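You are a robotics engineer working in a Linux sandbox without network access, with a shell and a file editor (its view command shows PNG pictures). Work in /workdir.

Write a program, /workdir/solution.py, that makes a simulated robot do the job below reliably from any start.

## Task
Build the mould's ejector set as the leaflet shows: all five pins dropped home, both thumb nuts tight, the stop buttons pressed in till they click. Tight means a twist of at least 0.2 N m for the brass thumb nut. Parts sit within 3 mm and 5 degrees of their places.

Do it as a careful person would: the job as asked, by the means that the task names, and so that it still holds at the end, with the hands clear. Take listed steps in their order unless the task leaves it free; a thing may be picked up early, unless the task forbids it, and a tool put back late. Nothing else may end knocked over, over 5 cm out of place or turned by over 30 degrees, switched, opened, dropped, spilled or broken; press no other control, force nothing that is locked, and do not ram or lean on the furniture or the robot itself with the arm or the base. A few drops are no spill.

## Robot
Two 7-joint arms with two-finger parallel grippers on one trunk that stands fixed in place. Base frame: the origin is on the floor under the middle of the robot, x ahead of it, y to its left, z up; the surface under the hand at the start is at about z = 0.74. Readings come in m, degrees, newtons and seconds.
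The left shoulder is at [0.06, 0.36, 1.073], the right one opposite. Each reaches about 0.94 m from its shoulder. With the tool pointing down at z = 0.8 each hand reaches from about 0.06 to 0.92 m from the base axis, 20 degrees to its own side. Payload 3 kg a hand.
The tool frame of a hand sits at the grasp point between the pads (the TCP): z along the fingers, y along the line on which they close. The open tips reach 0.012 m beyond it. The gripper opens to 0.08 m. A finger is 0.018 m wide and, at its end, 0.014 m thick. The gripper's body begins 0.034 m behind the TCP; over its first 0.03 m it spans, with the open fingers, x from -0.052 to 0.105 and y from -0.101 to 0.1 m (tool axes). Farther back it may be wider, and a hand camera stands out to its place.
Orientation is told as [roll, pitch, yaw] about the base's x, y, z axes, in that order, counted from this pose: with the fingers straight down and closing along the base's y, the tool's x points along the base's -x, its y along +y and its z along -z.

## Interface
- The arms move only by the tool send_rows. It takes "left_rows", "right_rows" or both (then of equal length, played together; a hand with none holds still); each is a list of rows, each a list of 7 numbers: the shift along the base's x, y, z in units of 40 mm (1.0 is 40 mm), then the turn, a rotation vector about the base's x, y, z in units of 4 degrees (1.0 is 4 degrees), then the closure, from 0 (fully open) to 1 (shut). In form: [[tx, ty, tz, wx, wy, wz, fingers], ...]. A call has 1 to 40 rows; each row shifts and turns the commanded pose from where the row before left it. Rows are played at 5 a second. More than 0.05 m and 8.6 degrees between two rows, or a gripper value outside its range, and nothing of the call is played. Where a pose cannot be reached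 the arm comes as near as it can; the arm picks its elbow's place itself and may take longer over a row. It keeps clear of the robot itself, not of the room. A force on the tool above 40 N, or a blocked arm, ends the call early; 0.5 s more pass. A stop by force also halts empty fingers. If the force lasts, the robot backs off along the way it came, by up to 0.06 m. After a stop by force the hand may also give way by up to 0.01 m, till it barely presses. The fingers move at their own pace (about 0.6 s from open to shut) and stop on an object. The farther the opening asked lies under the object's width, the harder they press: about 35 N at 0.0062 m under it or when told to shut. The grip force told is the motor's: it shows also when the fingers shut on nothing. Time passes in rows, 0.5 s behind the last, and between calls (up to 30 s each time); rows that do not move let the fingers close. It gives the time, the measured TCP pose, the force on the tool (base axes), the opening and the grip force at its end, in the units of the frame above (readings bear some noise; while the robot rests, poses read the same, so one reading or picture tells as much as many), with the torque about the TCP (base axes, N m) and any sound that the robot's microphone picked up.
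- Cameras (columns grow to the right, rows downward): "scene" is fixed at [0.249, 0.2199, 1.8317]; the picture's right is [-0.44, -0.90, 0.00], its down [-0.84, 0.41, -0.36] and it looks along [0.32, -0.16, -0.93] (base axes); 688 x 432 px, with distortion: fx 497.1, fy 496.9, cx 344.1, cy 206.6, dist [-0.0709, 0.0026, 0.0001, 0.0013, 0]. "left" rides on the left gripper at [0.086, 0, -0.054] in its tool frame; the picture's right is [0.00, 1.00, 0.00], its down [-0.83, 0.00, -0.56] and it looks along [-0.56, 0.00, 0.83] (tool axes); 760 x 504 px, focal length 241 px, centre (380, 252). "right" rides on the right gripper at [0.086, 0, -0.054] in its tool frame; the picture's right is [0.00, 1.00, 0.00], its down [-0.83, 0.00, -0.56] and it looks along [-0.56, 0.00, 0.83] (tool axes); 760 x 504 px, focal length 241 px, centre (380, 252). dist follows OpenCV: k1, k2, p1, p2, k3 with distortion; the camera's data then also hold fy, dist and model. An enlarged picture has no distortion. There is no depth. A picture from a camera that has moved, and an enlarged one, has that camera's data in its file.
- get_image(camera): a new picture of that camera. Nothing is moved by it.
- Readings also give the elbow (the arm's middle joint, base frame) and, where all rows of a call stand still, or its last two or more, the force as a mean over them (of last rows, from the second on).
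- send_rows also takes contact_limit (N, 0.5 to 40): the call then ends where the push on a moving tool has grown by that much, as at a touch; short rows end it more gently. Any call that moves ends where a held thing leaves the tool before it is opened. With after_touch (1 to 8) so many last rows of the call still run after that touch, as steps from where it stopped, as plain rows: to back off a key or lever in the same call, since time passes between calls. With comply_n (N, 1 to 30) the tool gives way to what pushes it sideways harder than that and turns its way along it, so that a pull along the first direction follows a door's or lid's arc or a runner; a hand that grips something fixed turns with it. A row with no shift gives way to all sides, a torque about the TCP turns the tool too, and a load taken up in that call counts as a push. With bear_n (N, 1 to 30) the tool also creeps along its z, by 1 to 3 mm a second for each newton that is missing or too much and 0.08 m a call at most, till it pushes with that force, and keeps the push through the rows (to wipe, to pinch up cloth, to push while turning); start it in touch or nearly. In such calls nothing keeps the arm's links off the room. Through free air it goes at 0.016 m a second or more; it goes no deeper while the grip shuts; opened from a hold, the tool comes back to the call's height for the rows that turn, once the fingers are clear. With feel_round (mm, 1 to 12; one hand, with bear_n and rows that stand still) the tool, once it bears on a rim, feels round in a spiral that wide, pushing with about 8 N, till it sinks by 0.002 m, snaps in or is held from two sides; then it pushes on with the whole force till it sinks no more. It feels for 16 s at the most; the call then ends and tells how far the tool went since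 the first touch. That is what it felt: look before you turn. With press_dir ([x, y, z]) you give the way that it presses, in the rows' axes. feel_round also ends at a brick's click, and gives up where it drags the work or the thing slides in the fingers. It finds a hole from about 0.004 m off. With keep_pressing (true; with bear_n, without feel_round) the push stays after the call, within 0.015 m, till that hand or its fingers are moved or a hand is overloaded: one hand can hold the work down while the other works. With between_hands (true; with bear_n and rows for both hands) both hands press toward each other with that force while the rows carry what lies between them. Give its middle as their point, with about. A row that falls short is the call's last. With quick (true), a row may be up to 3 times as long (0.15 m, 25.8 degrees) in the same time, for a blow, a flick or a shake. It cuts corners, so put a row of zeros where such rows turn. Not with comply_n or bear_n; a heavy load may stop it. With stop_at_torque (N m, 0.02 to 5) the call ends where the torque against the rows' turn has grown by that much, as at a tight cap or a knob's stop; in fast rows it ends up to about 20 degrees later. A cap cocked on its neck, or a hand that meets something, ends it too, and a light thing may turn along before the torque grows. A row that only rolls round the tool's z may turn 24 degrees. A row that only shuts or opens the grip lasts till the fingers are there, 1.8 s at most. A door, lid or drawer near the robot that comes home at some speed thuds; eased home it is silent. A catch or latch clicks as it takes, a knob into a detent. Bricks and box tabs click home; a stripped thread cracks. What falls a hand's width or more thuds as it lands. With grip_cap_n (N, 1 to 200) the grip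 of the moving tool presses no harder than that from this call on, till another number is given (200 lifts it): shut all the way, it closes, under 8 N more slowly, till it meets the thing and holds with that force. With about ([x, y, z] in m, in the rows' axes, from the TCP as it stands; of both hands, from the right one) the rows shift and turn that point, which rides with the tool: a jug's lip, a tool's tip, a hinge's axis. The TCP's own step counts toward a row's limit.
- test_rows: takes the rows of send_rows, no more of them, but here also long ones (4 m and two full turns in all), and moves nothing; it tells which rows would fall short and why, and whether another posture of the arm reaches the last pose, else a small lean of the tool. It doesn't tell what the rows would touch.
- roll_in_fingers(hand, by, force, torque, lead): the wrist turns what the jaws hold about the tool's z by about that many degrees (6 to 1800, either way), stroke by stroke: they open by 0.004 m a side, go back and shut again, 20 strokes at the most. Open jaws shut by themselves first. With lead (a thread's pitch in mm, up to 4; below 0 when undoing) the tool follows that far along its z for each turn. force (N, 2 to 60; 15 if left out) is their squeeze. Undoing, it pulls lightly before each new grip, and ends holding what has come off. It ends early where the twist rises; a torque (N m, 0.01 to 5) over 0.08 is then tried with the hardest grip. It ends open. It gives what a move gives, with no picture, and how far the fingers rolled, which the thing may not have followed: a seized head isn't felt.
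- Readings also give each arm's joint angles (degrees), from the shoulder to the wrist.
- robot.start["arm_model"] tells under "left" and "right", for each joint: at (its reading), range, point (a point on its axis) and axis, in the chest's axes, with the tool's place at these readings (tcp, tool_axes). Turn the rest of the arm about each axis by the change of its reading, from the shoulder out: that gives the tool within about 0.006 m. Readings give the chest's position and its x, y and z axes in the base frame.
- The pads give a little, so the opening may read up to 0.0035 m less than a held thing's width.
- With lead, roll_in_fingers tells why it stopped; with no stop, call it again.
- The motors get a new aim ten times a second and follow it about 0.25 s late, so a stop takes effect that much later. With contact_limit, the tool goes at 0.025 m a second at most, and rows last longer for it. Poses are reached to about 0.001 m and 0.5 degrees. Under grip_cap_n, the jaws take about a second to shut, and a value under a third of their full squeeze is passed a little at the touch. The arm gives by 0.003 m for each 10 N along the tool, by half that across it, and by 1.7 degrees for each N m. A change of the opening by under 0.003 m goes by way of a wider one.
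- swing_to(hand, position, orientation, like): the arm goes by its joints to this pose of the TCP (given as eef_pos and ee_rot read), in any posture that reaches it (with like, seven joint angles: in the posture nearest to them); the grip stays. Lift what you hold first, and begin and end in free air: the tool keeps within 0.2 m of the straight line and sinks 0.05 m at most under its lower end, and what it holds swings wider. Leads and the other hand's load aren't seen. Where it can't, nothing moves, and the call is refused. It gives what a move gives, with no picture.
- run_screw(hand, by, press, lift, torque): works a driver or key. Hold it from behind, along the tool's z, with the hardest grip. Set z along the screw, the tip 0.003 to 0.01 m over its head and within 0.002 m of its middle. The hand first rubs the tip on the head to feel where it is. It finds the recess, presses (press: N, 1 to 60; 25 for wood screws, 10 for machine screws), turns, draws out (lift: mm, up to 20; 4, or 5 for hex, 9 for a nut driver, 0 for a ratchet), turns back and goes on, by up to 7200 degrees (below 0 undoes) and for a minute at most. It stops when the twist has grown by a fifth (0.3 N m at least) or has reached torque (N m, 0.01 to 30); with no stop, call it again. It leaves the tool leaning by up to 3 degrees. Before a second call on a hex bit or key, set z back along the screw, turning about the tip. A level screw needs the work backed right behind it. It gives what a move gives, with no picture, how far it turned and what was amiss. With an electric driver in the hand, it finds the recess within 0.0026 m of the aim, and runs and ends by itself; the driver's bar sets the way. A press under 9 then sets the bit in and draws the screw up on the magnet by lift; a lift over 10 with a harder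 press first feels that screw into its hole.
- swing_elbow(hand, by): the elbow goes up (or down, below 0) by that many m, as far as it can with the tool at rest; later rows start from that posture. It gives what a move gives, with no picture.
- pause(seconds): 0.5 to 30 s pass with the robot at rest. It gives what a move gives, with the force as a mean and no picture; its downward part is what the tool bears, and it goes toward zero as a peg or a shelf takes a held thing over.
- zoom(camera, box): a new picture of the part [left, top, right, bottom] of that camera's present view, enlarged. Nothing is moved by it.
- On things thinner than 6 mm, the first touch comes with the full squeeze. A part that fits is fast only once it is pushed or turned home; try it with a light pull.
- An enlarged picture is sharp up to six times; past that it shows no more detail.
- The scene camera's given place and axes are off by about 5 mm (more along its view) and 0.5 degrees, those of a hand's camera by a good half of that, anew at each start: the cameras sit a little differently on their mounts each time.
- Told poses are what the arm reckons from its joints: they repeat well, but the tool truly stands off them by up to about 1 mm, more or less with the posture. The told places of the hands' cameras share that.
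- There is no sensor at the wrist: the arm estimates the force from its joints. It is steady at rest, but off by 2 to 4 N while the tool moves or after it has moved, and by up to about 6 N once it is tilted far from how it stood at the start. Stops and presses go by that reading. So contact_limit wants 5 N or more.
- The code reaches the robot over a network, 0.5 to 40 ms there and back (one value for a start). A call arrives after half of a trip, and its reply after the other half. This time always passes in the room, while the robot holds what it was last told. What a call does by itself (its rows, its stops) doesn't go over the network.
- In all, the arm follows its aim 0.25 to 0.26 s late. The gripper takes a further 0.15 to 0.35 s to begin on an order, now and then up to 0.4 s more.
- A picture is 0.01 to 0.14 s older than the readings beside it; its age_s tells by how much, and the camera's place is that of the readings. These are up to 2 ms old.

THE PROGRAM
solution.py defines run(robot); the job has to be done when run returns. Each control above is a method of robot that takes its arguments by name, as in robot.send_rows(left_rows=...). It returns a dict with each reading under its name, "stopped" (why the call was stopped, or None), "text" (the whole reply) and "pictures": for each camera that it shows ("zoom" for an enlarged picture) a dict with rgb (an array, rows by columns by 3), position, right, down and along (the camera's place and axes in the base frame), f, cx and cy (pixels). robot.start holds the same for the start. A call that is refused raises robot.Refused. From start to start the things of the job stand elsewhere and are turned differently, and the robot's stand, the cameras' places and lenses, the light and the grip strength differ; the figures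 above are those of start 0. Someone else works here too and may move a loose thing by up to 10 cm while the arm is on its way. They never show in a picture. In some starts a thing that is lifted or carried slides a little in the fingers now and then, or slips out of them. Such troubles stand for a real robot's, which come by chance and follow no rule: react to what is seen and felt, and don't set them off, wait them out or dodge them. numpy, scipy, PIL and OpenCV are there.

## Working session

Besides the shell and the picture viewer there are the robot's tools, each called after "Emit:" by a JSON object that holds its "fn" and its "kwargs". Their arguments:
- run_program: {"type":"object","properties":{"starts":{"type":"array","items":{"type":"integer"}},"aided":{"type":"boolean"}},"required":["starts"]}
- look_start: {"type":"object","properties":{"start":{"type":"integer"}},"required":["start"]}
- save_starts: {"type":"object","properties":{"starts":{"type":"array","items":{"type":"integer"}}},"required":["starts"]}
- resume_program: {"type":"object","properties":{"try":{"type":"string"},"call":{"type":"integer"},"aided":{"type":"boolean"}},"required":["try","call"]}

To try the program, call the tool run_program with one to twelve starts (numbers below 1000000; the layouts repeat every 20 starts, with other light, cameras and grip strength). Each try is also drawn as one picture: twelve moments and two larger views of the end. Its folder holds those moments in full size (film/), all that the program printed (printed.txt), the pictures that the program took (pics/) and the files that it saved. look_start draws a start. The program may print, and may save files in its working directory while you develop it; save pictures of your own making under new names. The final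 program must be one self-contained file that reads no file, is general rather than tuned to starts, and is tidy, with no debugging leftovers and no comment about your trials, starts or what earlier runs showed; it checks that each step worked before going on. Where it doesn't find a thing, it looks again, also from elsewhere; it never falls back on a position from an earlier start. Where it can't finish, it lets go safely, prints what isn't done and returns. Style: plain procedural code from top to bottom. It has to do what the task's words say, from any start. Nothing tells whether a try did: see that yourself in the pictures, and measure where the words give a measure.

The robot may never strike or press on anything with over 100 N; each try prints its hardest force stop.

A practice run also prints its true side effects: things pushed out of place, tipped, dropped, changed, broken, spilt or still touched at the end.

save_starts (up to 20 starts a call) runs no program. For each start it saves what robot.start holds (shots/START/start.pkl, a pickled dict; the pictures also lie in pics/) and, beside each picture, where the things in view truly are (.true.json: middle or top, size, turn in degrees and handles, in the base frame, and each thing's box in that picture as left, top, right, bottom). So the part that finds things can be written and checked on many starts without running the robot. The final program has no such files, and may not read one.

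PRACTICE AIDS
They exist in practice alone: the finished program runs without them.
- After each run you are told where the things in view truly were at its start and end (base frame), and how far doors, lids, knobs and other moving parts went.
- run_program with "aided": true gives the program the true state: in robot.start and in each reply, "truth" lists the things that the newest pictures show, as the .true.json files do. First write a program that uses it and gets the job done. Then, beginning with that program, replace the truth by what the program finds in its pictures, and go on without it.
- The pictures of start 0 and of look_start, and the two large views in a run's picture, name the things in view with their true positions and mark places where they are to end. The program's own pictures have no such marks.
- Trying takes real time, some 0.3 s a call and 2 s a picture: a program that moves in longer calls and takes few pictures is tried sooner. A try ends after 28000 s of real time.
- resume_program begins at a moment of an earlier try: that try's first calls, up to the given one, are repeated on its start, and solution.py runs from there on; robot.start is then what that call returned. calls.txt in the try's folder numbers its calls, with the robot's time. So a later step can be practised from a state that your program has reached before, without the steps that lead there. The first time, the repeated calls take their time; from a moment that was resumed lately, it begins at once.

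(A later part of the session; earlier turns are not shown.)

```bash
cd /workdir && cat src/b_hand.py
```

```text
# ---------------------------------------------------------------- the hand and what is in its way

def hand_boxes(opening):
    """The hand as boxes in the tool's frame: pads, fingers, body, plug, camera and wrist."""
    half = opening / 2
    fingers = [(9, 14, -5, 12), (10.5, 19, -13, -5), (10.5, 25, -34, -13)]
    boxes = [((-x, min(s * half, s * (half + y)), z0), (x, max(s * half, s * (half + y)), z1))
             for x, y, z0, z1 in fingers for s in (-1, 1)]
    return boxes + [((-22, -103, -50), (22, 103, -34)), ((-27, -103, -70), (27, 103, -50)),
                    ((-32, -103, -125), (32, 103, -70)), ((-52, -18, -82), (-27, 18, -44)),
                    ((72, -16, -84), (112, 16, -46)), ((27, -16, -100), (72, 16, -60)),
                    ((-55, -55, -290), (55, 55, -105))]


def box_points(low, high, step):
    """Points on the surface of a box."""
    axes = [np.linspace(a, b, int(np.ceil((b - a) / step)) + 1) for a, b in zip(low, high)]
    grid = np.stack(np.meshgrid(*axes), -1).reshape(-1, 3)
    return grid[(np.isclose(grid, low) | np.isclose(grid, high)).any(1)]


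@functools.lru_cache(maxsize=64)
def hand_points(opening):
    steps = [5] * 2 + [7] * 4 + [9, 18, 35, 10, 10, 20, 40]
    return np.concatenate([box_points(*box, step) for box, step in zip(hand_boxes(opening), steps)])


def bounds(kind):
    length, width, height = SIZE[kind]
    return (-length / 2, -width / 2, 0), (length / 2, width / 2, height)


def around(kind, pose, margin=0):
    """The corners of a thing's box, grown sideways by a margin."""
    low, high = bounds(kind)
    return apply(pose, corners(np.subtract(low, (margin, margin, 0)), np.add(high, (margin, margin, 0))))


def summit(kind, pose):
    return around(kind, pose)[:, 2].max() + (STUD_TOP - RED_TOP if kind == "red" else 0)


def columns(kind, pose):
    """A thing as upright columns: x, y, yaw, half length, half width, corner radius, top."""
    length, width, height = SIZE[kind]
    if not upright(pose):
        middle, (a, b), yaw = cv2.minAreaRect(around(kind, pose)[:, :2].astype(np.float32))
        return [(*middle, yaw, a / 2, b / 2, 0, summit(kind, pose))]
    parts = [(0, 0, 0, 0, length / 2, height) if kind in ROUND else (0, 0, length / 2, width / 2, 0, height)]
    if kind == "leaflet":
        parts = [(0, 0, 214, 102 * (1 - k / 10), 0, 27 * (k + 1)) for k in range(10)]
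    if kind == "core":
        parts += [(x, y, 0, 0, 5, POST_TOP - TABLE) for x, y in POSTS] + [(x, y, 0, 0, 4, 87) for x, y in DOWELS]
    if kind == "red":
        parts += [(x, y, 0, 0, 3, 35) for x, y in STUDS]
    return [(*apply(pose, (x, y, 0))[:2], heading(pose), a, b, r, pose[2, 3] + top) for x, y, a, b, r, top in parts]


def in_slot(kind, slot):
    return world["things"]["rack"][0] @ frame(*slot, 31 if kind == "button" else 6)


def loose(kind):
    """The poses of the parts of a kind that still wait to be built in."""
    racked = world["racked"].get(kind, []) if world["things"]["rack"] else []
    return world["things"][kind] + [in_slot(kind, slot) for slot in racked]


def wanted(kind):
    """How many things of a kind should lie about."""
    if kind in ("core", "rack"):
        return 1
    return sum(step[0] == kind and step not in world["built"] for step in STEPS)


def slot_under(kind, pose):
    """The slot of the pin block that a part stands in, if any."""
    slots = RACK_SLOTS.get(kind, []) if world["things"]["rack"] and upright(pose) else []
    return next((slot for slot in slots if distance(in_slot(kind, slot)[:, 3], pose[:, 3]) < 5), None)


def forget(kind, pose):
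    """Strikes a part off the list of those that lie about."""
    world["things"][kind] = [other for other in world["things"][kind] if not same_place(kind, other, pose)]
    if slot_under(kind, pose) in world["racked"].get(kind, []):
        world["racked"][kind].remove(slot_under(kind, pose))


def remember(kind, pose):
    forget(kind, pose)
    if slot_under(kind, pose):
        world["racked"][kind].append(slot_under(kind, pose))
    else:
        world["things"][kind].append(pose)


def same_place(kind, a, b):
    return np.linalg.norm(middle_of(kind, a) - middle_of(kind, b)) < 8


def seat(place):
    return world["things"]["core"][0] @ frame(place[0], place[1], place[2] - TABLE)


def bodies():
    """Every thing known to be on the table or in the set, as (kind, pose)."""
    return ([(kind, pose) for kind in SIZE for pose in loose(kind)]
            + [(kind, seat(place)) for kind, place in world["built"]])


def obstacles(but=(), also=()):
    """The table and all known things as columns, without some (kind, pose) and with others added."""
    found = [(500, 0, 0, 2000, 2000, 0, TABLE)]
    for kind, pose in bodies() + list(also):
        if not any(name == kind and same_place(kind, pose, other) for name, other in but):
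            found += columns(kind, pose)
    return np.array(found, float)


def gaps(points, blocks):
    """The least distance of the points from each column; below zero if they reach into it."""
    result = np.full(len(blocks), 99.0)
    reach = np.hypot(blocks[:, 3], blocks[:, 4]) + blocks[:, 5] + 30
    low, high = points.min(0), points.max(0)
    near = ((blocks[:, :2] > low[:2] - reach[:, None]) & (blocks[:, :2] < high[:2] + reach[:, None])).all(1)
    for i in np.flatnonzero(near & (blocks[:, 6] > low[2] - 30)):
        x, y, yaw, a, b, radius, top = blocks[i]
        some = points[points[:, 2] < top + 30]
        cos, sin = np.cos(np.radians(yaw)), np.sin(np.radians(yaw))
        dx, dy = some[:, 0] - x, some[:, 1] - y
        u, v = abs(dx * cos + dy * sin) - a, abs(dy * cos - dx * sin) - b
        side = np.hypot(np.maximum(u, 0), np.maximum(v, 0)) + np.minimum(np.maximum(u, v), 0) - radius
        over = some[:, 2] - top
        result[i] = (np.hypot(np.maximum(side, 0), np.maximum(over, 0)) + np.minimum(np.maximum(side, over), 0)).min()
    return result


def ground_at(point, blocks):
    """The height of the highest column under a point."""
    return blocks[gaps(np.array([[point[0], point[1], TABLE - 1]]), blocks) < 0, 6].max()


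def middle_yaw(hand, point):
    """The yaw at which the last wrist joint is in the middle of its range."""
    return np.degrees(np.arctan2(point[1] - 360 * SIDE[hand], point[0] - 60)) - 45 * SIDE[hand]


def pose_of(hand, tool):
    roll, pitch, yaw = Rotation.from_matrix((tool @ DOWN)[:3, :3]).as_euler("xyz", degrees=True)
    middle = middle_yaw(hand, tool[:3, 3])
    return np.array([*tool[:3, 3], middle + wrap(yaw - middle), pitch, roll])


def tool_of(pose):
    return frame(*pose) @ DOWN


def lean(tool):
    return np.degrees(np.arccos(np.clip(-tool[2, 2], -1, 1)))


def strain(hand, tool):
    """A cost for how near the arm comes to the end of its reach, its fold or its wrist's turn."""
    wrist = apply(tool, (0, 0, -207)) - (60, 360 * SIDE[hand], 1073)
    along = wrist @ tool[:3, 2]
    stretch = np.hypot(np.sqrt(max(wrist @ wrist - along ** 2, 0)) - 88, along)
    twist = abs(pose_of(hand, tool)[3] - middle_yaw(hand, tool[:3, 3]))
    fold = np.hypot(wrist[0], wrist[1]) - 88 * abs(tool[2, 2])
    if stretch > 716 or twist > 145 or fold < 195:
        return np.inf
    return (max(stretch - 660, 0) / 15) ** 2 + (max(twist - 100, 0) / 15) ** 2 + (max(230 - fold, 0) / 8) ** 2


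def pose_cost(hand, tool, points, blocks):
    """A cost for a pose of the hand: infinite if it cannot be taken, small if there is room all round."""
    cost = strain(hand, tool) if lean(tool) < 70 else np.inf
    if cost == np.inf:
        return cost
    room = gaps(apply(tool, points), blocks)
    failures = sum(name == hand and distance(tool[:, 3], other[:, 3]) < 20 and np.trace(tool[:3, :3].T @ other[:3, :3]) > 2.85
                   for name, other in world["failed"])
    return np.inf if room.min() < 1 else cost + lean(tool) / 5 + 25 * failures + (np.maximum(14 - room[1:], 0) ** 2).sum() / 6


# ---------------------------------------------------------------- moving

def tool_now(hand):
    reading = world["reading"]
    roll, pitch, yaw = reading[hand + "_ee_rot"]
    return tool_of([*(1000 * np.array(reading[hand + "_eef_pos"])), yaw, pitch, roll])


def pose_now(hand):
    return pose_of(hand, tool_now(hand))


def opening_now(hand):
    return 1000 * world["reading"][hand + "_width"]


def rows_along(hand, poses, step, turn):
    """Rows that lead through the poses in straight lines, with a short rest at each."""
    rows, closure = [], world["closure"][hand]
    for a, b in zip(poses, poses[1:]):
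        count = int(np.ceil(max(np.linalg.norm(b[:3] - a[:3]) / step, abs(b[3:] - a[3:]).sum() / turn, 1e-3)))
        tools = [tool_of(a + (b - a) * k / count) for k in range(count + 1)]
        for last, tool in zip(tools, tools[1:]):
            spin = Rotation.from_matrix(tool[:3, :3] @ last[:3, :3].T).as_rotvec(degrees=True)
            rows.append([*((tool[:3, 3] - last[:3, 3]) / 40).tolist(), *(spin / 4).tolist(), closure])
        rows.append([0.0] * 6 + [closure])
    return rows


def play(hand, rows, **options):
    """Sends rows; says whether they ran to their end. A part that leaves the fingers is a mishap."""
    for first in range(0, len(rows), 40):
        before = tool_now(hand)[:3, 3]
        reply = world["robot"].send_rows(**{hand + "_rows": rows[first:first + 40]}, **options)
        world["reading"] = reply
        world["heard"] += re.findall(r"snap|click|pop", " ".join(re.findall(r"heard:.*", reply["text"])))
        held = world["held"]
        if held and held["hand"] == hand and ("left the tool" in reply["text"] or opening_now(hand) < held["width"] - 4):
            world["held"], world["lost_at"] = None, (tool_now(hand)[:3, 3] + before) / 2
            raise Mishap("the %s slipped out of the fingers" % held["kind"])
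        if reply["stopped"]:
            return False
    return True


def stay(hand, count, **options):
    return play(hand, [[0.0] * 6 + [world["closure"][hand]]] * count, **options)


def glide(hand, *poses, step=36, turn=8, **options):
    return play(hand, rows_along(hand, [pose_now(hand), *poses], step, turn), **options)


def raised(pose, z):
    return np.array([pose[0], pose[1], z, *pose[3:]])


def set_opening(hand, opening):
    world["closure"][hand] = float(np.clip(1 - opening / 80, 0, 1))
    stay(hand, 2)


def settle(hand, pose, tip=(0, 0, 0), within=0.3):
    """Nudges the hand until a point that rides with it is where this pose puts it."""
    for _ in range(5):
        now = pose_now(hand)
        miss = apply(tool_of(pose), tip) - apply(tool_now(hand), tip)
        if np.hypot(miss[0], miss[1]) < within:
            break
        glide(hand, now + [*(0.7 * miss), *(0.5 * (pose - now)[3:] * (abs(pose - now)[3:] > 0.3))])


def carried_points(hand):
    points = hand_points(round(max(opening_now(hand), 80 * (1 - world["closure"][hand]))))
    held = world["held"]
    if held and held["hand"] == hand:
        points = np.r_[points, apply(held["grip"], box_points(*bounds(held["kind"]), 9))]
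    return points


def route(hand, start, goal):
    """Poses that lead up, across over everything in the way, and down to the goal."""
    points, blocks = carried_points(hand), obstacles()
    if distance(start, goal) > 120:
        blocks[0, 6] += SIZE["rail"][2]  # a loose part may have been put in the way
    count = int(max(distance(start, goal) / 15, abs(goal - start)[3:].sum() / 8)) + 2
    need = np.minimum(14, 4 + np.minimum(np.arange(count), np.arange(count)[::-1]) * 4)
    for z in np.arange(min(start[2], goal[2]), 1300, 15):
        up, over_goal = raised(start, max(z, start[2])), raised(goal, max(z, goal[2]))
        across = np.linspace(up, over_goal, count)
        if all(gaps(apply(tool_of(pose), points), blocks).min() >= least for pose, least in zip(across, need)):
            break
    return [up] * int(z > start[2]) + [over_goal] * int(z > goal[2]) + [goal]


def clear_of_all(hand, pose):
    """The pose, raised till the hand and what it holds have room."""
    points, blocks = carried_points(hand), obstacles()
    while gaps(apply(tool_of(pose), points), blocks).min() < 10:
        pose = raised(pose, pose[2] + 5)
    return pose


def park(hand):
    goal = np.array([430, 520 * SIDE[hand], 1080, 0, 0, 0], float)
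    glide(hand, *route(hand, pose_now(hand), goal))


def change_to(hand):
    """Gets the other hand out of this one's way."""
    if world["busy"] != hand:
        park(world["busy"])
        world["busy"] = hand


def head_for(hand, goal):
    """Takes a hand through free air toward a pose; says whether it got there."""
    change_to(hand)
    glide(hand, *route(hand, pose_now(hand), goal))
    miss = abs(pose_now(hand) - goal)
    return miss[:3].max() < 4 and miss[3:].max() < 2


def travel(hand, goal):
    if not (head_for(hand, goal) or head_for(hand, goal)):
        world["failed"].append((hand, tool_of(goal)))
        raise Mishap("the %s hand did not get to its place" % hand)


def in_reach(hand, tool):
    """Asks the robot whether the hand can go from where it is to over this pose and down to it."""
    change_to(hand)
    pose = pose_of(hand, tool)
    rows = [row for row in rows_along(hand, [pose_now(hand), raised(pose, pose[2] + 70), pose], 150, 30) if any(row[:6])]
    return "fall short" not in world["robot"].test_rows(**{hand + "_rows": rows})["text"]
```

```bash
cd /workdir && cat src/c_see.py
```

```text
# ---------------------------------------------------------------- pictures

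def camera_view(picture, tool, correction):
    """A picture's lens with its camera's true place and axes (rows: right, down, along)."""
    axes = CAMERA_AXES @ tool[:3, :3].T
    return {"f": picture["f"], "centre": np.array([picture["cx"], picture["cy"]]),
            "at": apply(tool, CAMERA_AT) + correction[:3] @ axes,
            "axes": Rotation.from_rotvec(correction[3:], degrees=True).as_matrix().T @ axes}


def project(view, points):
    local = (np.asarray(points, float) - view["at"]) @ view["axes"].T
    return view["centre"] + view["f"] * local[..., :2] / np.maximum(local[..., 2:], 1.0)


def sample(image, pixels):
    pixels = np.clip(pixels - 0.5, -9, 9999).astype(np.float32)
    return cv2.remap(image, pixels[..., 0], pixels[..., 1], cv2.INTER_LINEAR)


def cover(mask, view, points):
    """Blanks out of a mask what a convex body hides."""
    hull = cv2.convexHull(np.clip(project(view, points), -5000, 5000).astype(np.int32))
    cv2.fillConvexPoly(mask, hull, 0)


def develop(hand, picture, tool, opening):
    """Makes a view of a picture: colours with the table as grey, and a mask of what the hand leaves free."""
    view = camera_view(picture, tool, world["correction"][hand])
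    rgb = np.asarray(picture["rgb"], np.float32)
    if hand not in world["balance"]:
        grey = np.median(rgb[100:300, 150:610].reshape(-1, 3), axis=0)
        world["balance"][hand] = grey.mean() / grey
    free = np.ones(rgb.shape[:2], np.float32)
    for low, high in hand_boxes(opening)[:6] + [((-40, -110, -60), (20, 110, -33))]:
        cover(free, view, apply(tool, corners(low, high)))
    view.update(rgb=rgb * world["balance"][hand], free=cv2.erode(free, np.ones((7, 7))),
                raw=picture, tool=tool)
    return view


def look(hand, points=None):
    """A new view from a hand's camera, enlarged to show these points if any are given."""
    tool = tool_now(hand)
    if points is None:
        picture = world["robot"].get_image(camera=hand)["pictures"][hand]
    else:
        whole = camera_view(LENS, tool, world["correction"][hand])
        pixels = np.clip(project(whole, points), 0, (760, 480))
        half = np.array([380, 252]) * np.clip((np.ptp(pixels, axis=0) / (760, 504)).max() + 0.03, 1 / 6, 0.99)
        middle = np.clip((pixels.min(0) + pixels.max(0)) / 2, half, (760, 504) - half)
        box = [int(round(v)) for v in (*(middle - half), *(middle + half))]
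        picture = world["robot"].zoom(camera=hand, box=box)["pictures"]["zoom"]
    return develop(hand, picture, tool, opening_now(hand))


def around(kind, pose, margin):
    """The corners of a thing's box, grown sideways by a margin."""
    low, high = bounds(kind)
    return apply(pose, corners(np.subtract(low, (margin, margin, 0)), np.add(high, (margin, margin, 0))))


def hides(view, body, point):
    """Whether a convex body covers a point in this view."""
    hull = cv2.convexHull(project(view, body).astype(np.float32))
    return cv2.pointPolygonTest(hull, tuple(project(view, point).tolist()), False) >= 0


def leaflet_corners(pose):
    return apply(pose, [(x, y, z) for x in (-214, 214) for y, z in ((-100, 0), (100, 0), (0, 268))])


def overhead(view, z, step):
    """The view as seen from straight above on the plane at height z: colours, mask, and x, y of each pixel."""
    height, width = view["free"].shape
    rays = np.array([[u, v, 0] for u in (0, width) for v in (0, height)], float)
    rays = ((rays - [*view["centre"], -view["f"]]) @ view["axes"])
    rays /= np.maximum(-rays[:, 2:], 1e-3)
    drop = view["at"][2] - z
    seen = view["at"][:2] + drop * rays[:, :2]
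    low = np.maximum.reduce([seen.min(0), view["at"][:2] - 1.1 * drop, [150, -700]])
    high = np.minimum.reduce([seen.max(0), view["at"][:2] + 1.1 * drop, [1000, 700]])
    high = np.maximum(high, low + 20 * step)
    grid = np.stack(np.meshgrid(np.arange(low[0], high[0], step), np.arange(low[1], high[1], step), [z]), -1)[:, :, 0]
    free = view["free"].copy()
    for leaflet in world["things"]["leaflet"]:
        cover(free, view, leaflet_corners(leaflet))
    pixels = project(view, grid)
    return sample(view["rgb"], pixels), sample(free, pixels) > 0.99, grid[..., :2]


def in_sight(view, points):
    pixels = project(view, np.reshape(points, (1, -1, 3)))
    return sample(view["free"], pixels)[0] > 0.99


def coloured(rgb, kind):
    """Mask of the pixels that have the colour of this kind of thing."""
    hue, saturation, value = cv2.split(cv2.cvtColor(cv2.GaussianBlur(rgb, (0, 0), 0.8), cv2.COLOR_RGB2HSV))
    middle, spread, least = {"red": (2, 15, 0.5), "green": (142, 30, 0.35), "spring": (228, 22, 0.45),
                             "rack": (35, 14, 0.36), "nut": (44, 17, 0.48)}[kind]
    return (abs(wrap(hue - middle)) < spread) & (saturation > least) & (value * saturation > 12)


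def channel(view, kind):
    """The grey picture in which this kind of thing stands out bright."""
    weights = {"red": (1, -0.5, -0.5), "green": (-1, 1, 0), "spring": (-1, 0, 1), "rack": (1, 0, -1),
               "nut": (0.7, 0.3, -1)}.get(kind, (0.3, 0.4, 0.3))
    return view["rgb"] @ np.array(weights, np.float32)


# ---------------------------------------------------------------- finding things roughly

def blobs(view, kind, z, step=1.0):
    """Patches of a kind's colour on the plane at height z: (middle, length, width, yaw, area, whole in view)."""
    rgb, free, grid = overhead(view, z, step)
    mask = (coloured(rgb, kind) & free).astype(np.uint8)
    mask = cv2.morphologyEx(mask, cv2.MORPH_CLOSE, np.ones((3, 3), np.uint8))
    inner = cv2.erode(free.astype(np.uint8), np.ones((5, 5), np.uint8), borderValue=0)
    found = []
    for outline in cv2.findContours(mask, cv2.RETR_EXTERNAL, cv2.CHAIN_APPROX_NONE)[0]:
        area = cv2.contourArea(outline) * step ** 2
        if area > 100:
            middle, (a, b), angle = cv2.minAreaRect(outline)
            whole = inner[outline[:, 0, 1], outline[:, 0, 0]].all()
            found.append((grid[0, 0] + step * np.array(middle), step * max(a, b), step * min(a, b),
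                          angle if a >= b else angle + 90, area, whole))
    return found


def find_slabs(view, kind, base=TABLE):
    """Plates and the pin block, by their colour and size."""
    length, width, height = SIZE[kind]
    slack = 45 if kind == "rack" else 20
    return [frame(*middle, base, yaw) for middle, long, wide, yaw, area, whole in blobs(view, kind, base + height - 6)
            if whole and -8 < long - length < slack and -8 < wide - width < slack and area > 0.75 * length * width]


def find_springs(view):
    return [frame(*middle, TABLE) for middle, long, wide, _, area, whole in blobs(view, "spring", TABLE + 15)
            if whole and 15 < wide < 28 and long < 60 and area > 200]


def find_nuts(view):
    """Brass discs of a nut's size with little of that colour round them."""
    rgb, free, grid = overhead(view, TABLE + 12, 1.0)
    brass = coloured(rgb, "nut").astype(np.float32)
    radius = np.hypot(*np.mgrid[-21:22, -21:22])
    ring, around = (radius > 5) & (radius < 11.5), (radius > 17) & (radius < 21)
    score = cv2.filter2D(brass, -1, ring / ring.sum() - 1.5 * around / around.sum())
    score = cv2.GaussianBlur(score, (0, 0), 1.5) * cv2.erode(free.astype(np.uint8), np.ones((27, 27), np.uint8), borderValue=0)
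    found = [frame(*grid[i, j], TABLE) for i, j in peaks(score, 0.6, 21)]
    return found


def peaks(score, least, apart):
    tops = np.argwhere((score >= cv2.dilate(score, np.ones((apart, apart), np.uint8))) & (score > least))
    kept = []
    for top in tops:
        if all(distance(top, other) > apart / 2 for other in kept):
            kept.append(top)
    return kept


def dark_spots(view, z):
    """Holes of about 10 mm in bare steel at height z."""
    rgb, free, grid = overhead(view, z, 1.0)
    grey = cv2.GaussianBlur(rgb.mean(2), (0, 0), 1.3)
    plain = cv2.GaussianBlur(rgb.min(2) / (rgb.max(2) + 1), (0, 0), 1.3) > 0.7
    steel = grey * plain * free
    around = np.min([np.roll(steel, (round(7 * np.cos(a)), round(7 * np.sin(a))), (0, 1))
                     for a in np.arange(8) * np.pi / 4], axis=0)
    score = cv2.GaussianBlur(np.maximum((around - grey) / (around + 10), 0) * free, (0, 0), 1.0)
    return np.array([grid[i, j] for i, j in peaks(score, 0.17, 11)]).reshape(-1, 2)


def find_core(view):
    """The bare core plate, by the pattern of its five holes."""
    spots = dark_spots(view, CORE_TOP)
    pattern = [(x, y, 0) for x, y in PIN_HOLES + [(0, 0)]]
    best, least = [], 7.0
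    for a, b in itertools.permutations(spots, 2):
        if abs(distance(a, b) - 87) < 4:
            for skew in (-23, 23):
                pose = frame(*(a + b) / 2, TABLE, np.degrees(np.arctan2(*(a - b)[::-1])) + skew)
                misses = np.linalg.norm(apply(pose, pattern)[:, None, :2] - spots, axis=2).min(1)
                if np.sort(misses)[:4].sum() < least:
                    best, least = [pose], np.sort(misses)[:4].sum()
    return best


def find_rails(view):
    """Standing rails: two holes with an even steel strip between them that stands out from its sides."""
    found = []
    grey = channel(view, "rail")
    for a, b in itertools.combinations(dark_spots(view, TABLE + 62), 2):
        if abs(distance(a, b) - 110) < 4:
            pose = frame(*(a + b) / 2, TABLE, np.degrees(np.arctan2(*(a - b)[::-1])))
            lines = [[(x, y, 62) for x in range(-44, 45, 4)] for y in (-14, -4, 4, 14)]
            shade = np.log(sample(grey, project(view, apply(pose, lines))) + 5)
            steps = np.median(abs(shade[[1, 2]] - shade[[0, 3]]), axis=1)
            if abs(np.diff(shade[1:3])).max() < 0.16 and steps.max() > 0.25:
                found.append(pose)
    return found


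def find_leaflet(views):
    """The leaflet's pose, from where its white face borders on darker ground."""
    along = [(x, -96.5, 0) for x in range(-200, 201, 25)]
    slope = np.array([0, 0.342, 0.940])
    sides = [[np.array([s * 210, -96.5, 0]) + k * slope for k in range(15, 280, 30)] for s in (-1, 1)]
    border = np.array(along + sides[0] + sides[1])
    inward = np.array([slope] * len(along) + [(1, 0, 0)] * len(sides[0]) + [(-1, 0, 0)] * len(sides[1]))
    shades = [np.log(cv2.GaussianBlur(view["rgb"].min(2), (0, 0), 1.0) + 10) for view in views]
    best = np.array([950.0, 0.0, -90.0])
    for span, step, gap in (((300, 420, 44), (12, 30, 4), 14), ((16, 40, 5), (3, 5, 1), 6)):
        axes = [np.arange(b - s, b + s + 0.1, d) for b, s, d in zip(best, span, step)]
        places = np.stack(np.meshgrid(axes[0], axes[1], [TABLE]), -1).reshape(-1, 1, 3)
        top = -np.inf
        for yaw in axes[2]:
            score = 0
            for view, shade in zip(views, shades):
                inner, outer = (project(view, places + apply(frame(0, 0, 0, yaw), border + s * gap * inward)) for s in (1, -1))
                seen = sample(view["free"], inner) * sample(view["free"], outer) > 0.99
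                score = score + (np.clip(sample(shade, inner) - sample(shade, outer), -0.6, 0.6) * seen).sum(1)
            if score.max() > top:
                top, best = score.max(), np.array([*places[score.argmax(), 0, :2], yaw])
    return frame(best[0], best[1], TABLE, best[2]), top


def find(view, kind):
    """The poses of the things of a kind that stand loose in this view."""
    if kind in ("red", "green", "rack"):
        found = find_slabs(view, kind)
    else:
        found = {"core": find_core, "rail": find_rails, "spring": find_springs, "nut": find_nuts}[kind](view)
    if kind in ("core", "rack"):
        return found
    fixed = [around(name, pose, 2) for name, pose in bodies() if name in ("core", "rack", "sprue")]
    fixed += [around(name, seat(place), 2) for name, place in world["built"]]
    return [pose for pose in found if not any(hides(view, body, apply(pose, (0, 0, SIZE[kind][2]))) for body in fixed)]


def turned_like(pose, other):
    """The same pose or its twin, half a turn round, whichever is nearer to another."""
    return pose if abs(wrap(heading(pose) - heading(other))) < 90 else pose @ frame(0, 0, 0, 180)


def buttons_in_front(view, rack):
    """The pin block's pose, turned so that the black buttons are where its frame has them."""
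    twins = [rack, rack @ frame(0, 0, 0, 180)]
    spots = [(x + dx, y + dy, 49) for x, y in RACK_SLOTS["button"] for dx in range(-12, 13, 3) for dy in range(-12, 13, 3)]
    dark = [np.sort(sample(view["rgb"][..., 0].copy(), project(view, [apply(twin, spots)]))[0])[:30].mean() for twin in twins]
    return twins[int(np.argmin(dark))]


def notice(view, kinds=tuple(COUNT)):
    """Brings what is known of the loose things up to date with a view."""
    for kind in kinds:
        known, found = world["things"][kind], find(view, kind)
        if kind == "core" and known:
            continue
        if kind == "rack":
            found = [pose for pose, share in (fit(view, kind, pose, (18, 18, 0, 4, 0, 0)) for pose in found) if share > 0.6]
            found = [turned_like(pose, known[0]) if known else buttons_in_front(view, pose) for pose in found]
        others = [old for old in known if all(distance(old[:, 3], new[:, 3]) > 18 for new in found)]
        others.sort(key=lambda old: in_sight(view, around(kind, old, 5)).all())
        world["things"][kind] = (found + others)[:wanted(kind)]


def wanted(kind):
    """How many things of a kind should lie about."""
    held = world["held"]
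    return COUNT[kind] - sum(name == kind for name, _ in world["built"]) - bool(held and held["kind"] == kind)


# ---------------------------------------------------------------- measuring things closely

def edges(kind, eye):
    """Points on a thing's edges as seen from eye (in its own frame), and the edges' directions there."""
    found = []
    facing = np.degrees(np.arctan2(eye[1], eye[0]))

    def line(a, b, count):
        a, b = np.array(a, float), np.array(b, float)
        found.extend((a + (b - a) * (k + 0.5) / count, (b - a) / np.linalg.norm(b - a)) for k in range(count))

    def rim(x, y, z, radius, count, middle=0.0, span=360.0):
        for angle in np.radians(middle + span * ((np.arange(count) + 0.5) / count - 0.5)):
            found.append(((x + radius * np.cos(angle), y + radius * np.sin(angle), z), (-np.sin(angle), np.cos(angle), 0)))

    def flanks(radius, z0, z1, count):
        for side in (-1, 1):
            angle = np.radians(facing) + side * np.arccos(min(radius / max(np.hypot(eye[0], eye[1]), 1e-6), 1))
            line((radius * np.cos(angle), radius * np.sin(angle), z0), (radius * np.cos(angle), radius * np.sin(angle), z1), count)

    length, width, height = SIZE[kind]
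    if kind in ("core", "rack", "red", "green", "rail"):
        outline = [(sx * length / 2, sy * width / 2, height) for sx, sy in ((1, 1), (-1, 1), (-1, -1), (1, -1), (1, 1))]
        for a, b in zip(outline, outline[1:]):
            line(a, b, max(10, int(distance(a, b) / 5)))
    holes = {"core": [(x, y, 4.7) for x, y in PIN_HOLES] + [(0, 0, 5.7)],
             "red": [(x, y, 7.7) for x, y in PIN_HOLES] + [(0, 0, 8.7)] + [(x, y, 5.5) for x, y in POSTS],
             "green": [(x, y, 5.4) for x, y in POSTS] + [(x, y, 3.5) for x, y in STUDS] + [(x, y, 3.2) for x, y in BUTTON_HOLES],
             "rail": [(55, 0, 4.6), (-55, 0, 4.6)], "nut": [(0, 0, 3.5)], "spring": [(0, 0, 6)]}
    for x, y, radius in holes.get(kind, []):
        rim(x, y, height, radius, 24)
    if kind in ROUND:
        rim(0, 0, height, length / 2, 40)
    if np.hypot(eye[0], eye[1]) > 0.45 * (eye[2] - height):
        if kind == "spring":
            rim(0, 0, 0, 10, 16, facing, 150)
            flanks(10, 0, 30, 12)
        if kind == "nut":
            rim(0, 0, 5, 12.5, 16, facing, 150)
        if kind == "button":
            rim(0, 0, 9, 8, 24, facing, 160)
            rim(0, 0, 0, 2.2, 12, facing, 120)
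            flanks(3, 1.5, 4, 5)
        if kind in ("pin", "sprue"):
            rim(0, 0, 82, length / 2, 16, facing, 160)
            rim(0, 0, 0.5, length / 2 - 3.5, 20, facing, 130)
            flanks(length / 2 - 3, 3, 70, 16)
    return np.array([point for point, _ in found], float), np.array([way for _, way in found], float)


def hole_pixel(view, point):
    """Where in the picture the middle of a dark hole near this point is, or None if it is not round and dark."""
    grey = view["rgb"].mean(2)
    offsets = np.stack(np.meshgrid(*[np.arange(-9, 9.1, 0.25)] * 2, [0]), -1)[:, :, 0]
    radius = np.linalg.norm(offsets, axis=2)
    for _ in range(4):
        patch = sample(grey, project(view, point + offsets))
        dark, bright = np.median(patch[radius < 2.5]), np.median(patch[(radius > 7) & (radius < 9)])
        weight = np.clip((0.7 * bright + 0.3 * dark - patch) / (0.4 * (bright - dark) + 1e-6), 0, 1) * (radius < 7.5)
        if dark > 0.6 * bright or weight.sum() < 500:
            return None
        point = point + (weight[..., None] * offsets).sum((0, 1)) / weight.sum()
    return project(view, point) if weight[radius > 6.8].sum() < 10 else None


def slopes(view, blur):
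    """The picture's gradients across and down for each colour, and the brightness to measure them by."""
    rgb = cv2.GaussianBlur(view["rgb"], (0, 0), blur)
    level = (cv2.GaussianBlur(rgb.max(2), (0, 0), 2 * blur) + 25) / (1.25 * np.hypot(blur, 1.0))
    return cv2.Sobel(rgb, cv2.CV_32F, 1, 0, ksize=1), cv2.Sobel(rgb, cv2.CV_32F, 0, 1, ksize=1), level


def steepness(gradients, pixels, normals):
    step = sample(gradients[0], pixels) * normals[..., :1] + sample(gradients[1], pixels) * normals[..., 1:]
    return np.linalg.norm(step, axis=-1)


def fit(view, kind, pose, spans, about=None, hidden=()):
    """Moves a thing's pose till its edges lie on the picture's; returns it and the share of edges met.

    spans says how far it may shift and turn (x, y, z, yaw, pitch, roll) in the frame `about`,
    which is its own unless given. Edges behind the hand or a body in `hidden` are left out.
    """
    about = pose if about is None else about
    spans = np.array(spans, float)
    points, ways = edges(kind, apply(inverse(pose), view["at"]))
    if kind in RACK_SLOTS and pose[2, 2] > 0.95:
        shown = apply(pose, points)[:, 2] > RACK_TOP - 1
        points, ways = points[shown], ways[shown]
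    local = apply(inverse(about) @ pose, points)
    way = project(view, apply(pose, points + 0.1 * ways)) - project(view, apply(pose, points))
    normals = way[:, ::-1] * (1, -1) / (np.linalg.norm(way, axis=1, keepdims=True) + 1e-9)
    per_mm = view["f"] / np.maximum((apply(pose, points) - view["at"]) @ view["axes"][2], 20)
    free = view["free"].copy()
    for body in hidden:
        cover(free, view, body)

    def pixels_at(shifts):
        turns = Rotation.from_euler("xyz", shifts[:, :2:-1], degrees=True).as_matrix()
        return project(view, apply(about, local @ turns.transpose(0, 2, 1) + shifts[:, None, :3]))

    lever = np.r_[1, 1, 1, [np.radians(np.linalg.norm(local, axis=1).max())] * 3]
    shift, reach = np.zeros(6), np.where(spans * lever > 1.5, spans, 0)
    while (reach * lever).max() > 1.0:
        step = max((reach * lever).max() / 8, 0.5)
        axes = [s + np.linspace(-r, r, 2 * int(np.ceil(r * k / step)) + 1) for s, r, k in zip(shift, reach, lever)]
        shifts = np.stack(np.meshgrid(*axes), -1).reshape(-1, 6)
        gradients, scores = slopes(view, max(0.45 * step * np.median(per_mm), 0.8)), []
        for some in np.array_split(shifts, len(shifts) // 1000 + 1):
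            pixels = pixels_at(some)
            strength = steepness(gradients, pixels, normals) / (sample(gradients[2], pixels) + 1e-6)
            scores.append(np.where(sample(free, pixels) > 0.99, strength / (strength + 0.2), 0.25).mean(1))
        shift = shifts[np.concatenate(scores).argmax()]
        reach = np.minimum(reach, 1.5 * step / lever) * (step > 0.6)

    gradients, movable, share = slopes(view, 0.9), spans > 0, 0.0
    for reach in (1.2, 0.7, 0.5):
        pixels = pixels_at(shift[None])[0]
        offsets = np.maximum(reach * per_mm, 2.0)[:, None] * np.linspace(-1, 1, 41)
        strength = steepness(gradients, pixels[:, None] + offsets[..., None] * normals[:, None], normals[:, None])
        strength /= sample(gradients[2], pixels[:, None]) + 1e-6
        best = strength.argmax(1)
        peak = strength.max(1)
        tops = np.maximum(strength - 0.8 * peak[:, None], 0) * (abs(np.arange(41) - best[:, None]) < 8) + 1e-12
        targets = pixels + ((tops * offsets).sum(1) / tops.sum(1))[:, None] * normals
        visible = sample(free, pixels[None])[0] > 0.99
        met = visible & (best > 0) & (best < 40) & (peak > 0.1)
        if met.sum() < 12:
            return pose, 0.0

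        def misses(values):
            shift[movable] = values
            return ((pixels_at(shift[None])[0] - targets) * normals).sum(1) / per_mm

        weights = met * peak / (peak + 0.15)
        solved = least_squares(lambda v: np.r_[weights * misses(v), 0.15 * v / spans[movable]], shift[movable],
                               loss="cauchy", f_scale=0.15)
        if (abs(solved.x) > 1.5 * spans[movable] + 1).any():
            return pose, 0.0
        close = met & (abs(misses(solved.x)) < np.maximum(0.3, 0.8 / per_mm))
        share = close.sum() / max(visible.sum(), 0.3 * len(points))
    return about @ frame(*shift) @ inverse(about) @ pose, share
```

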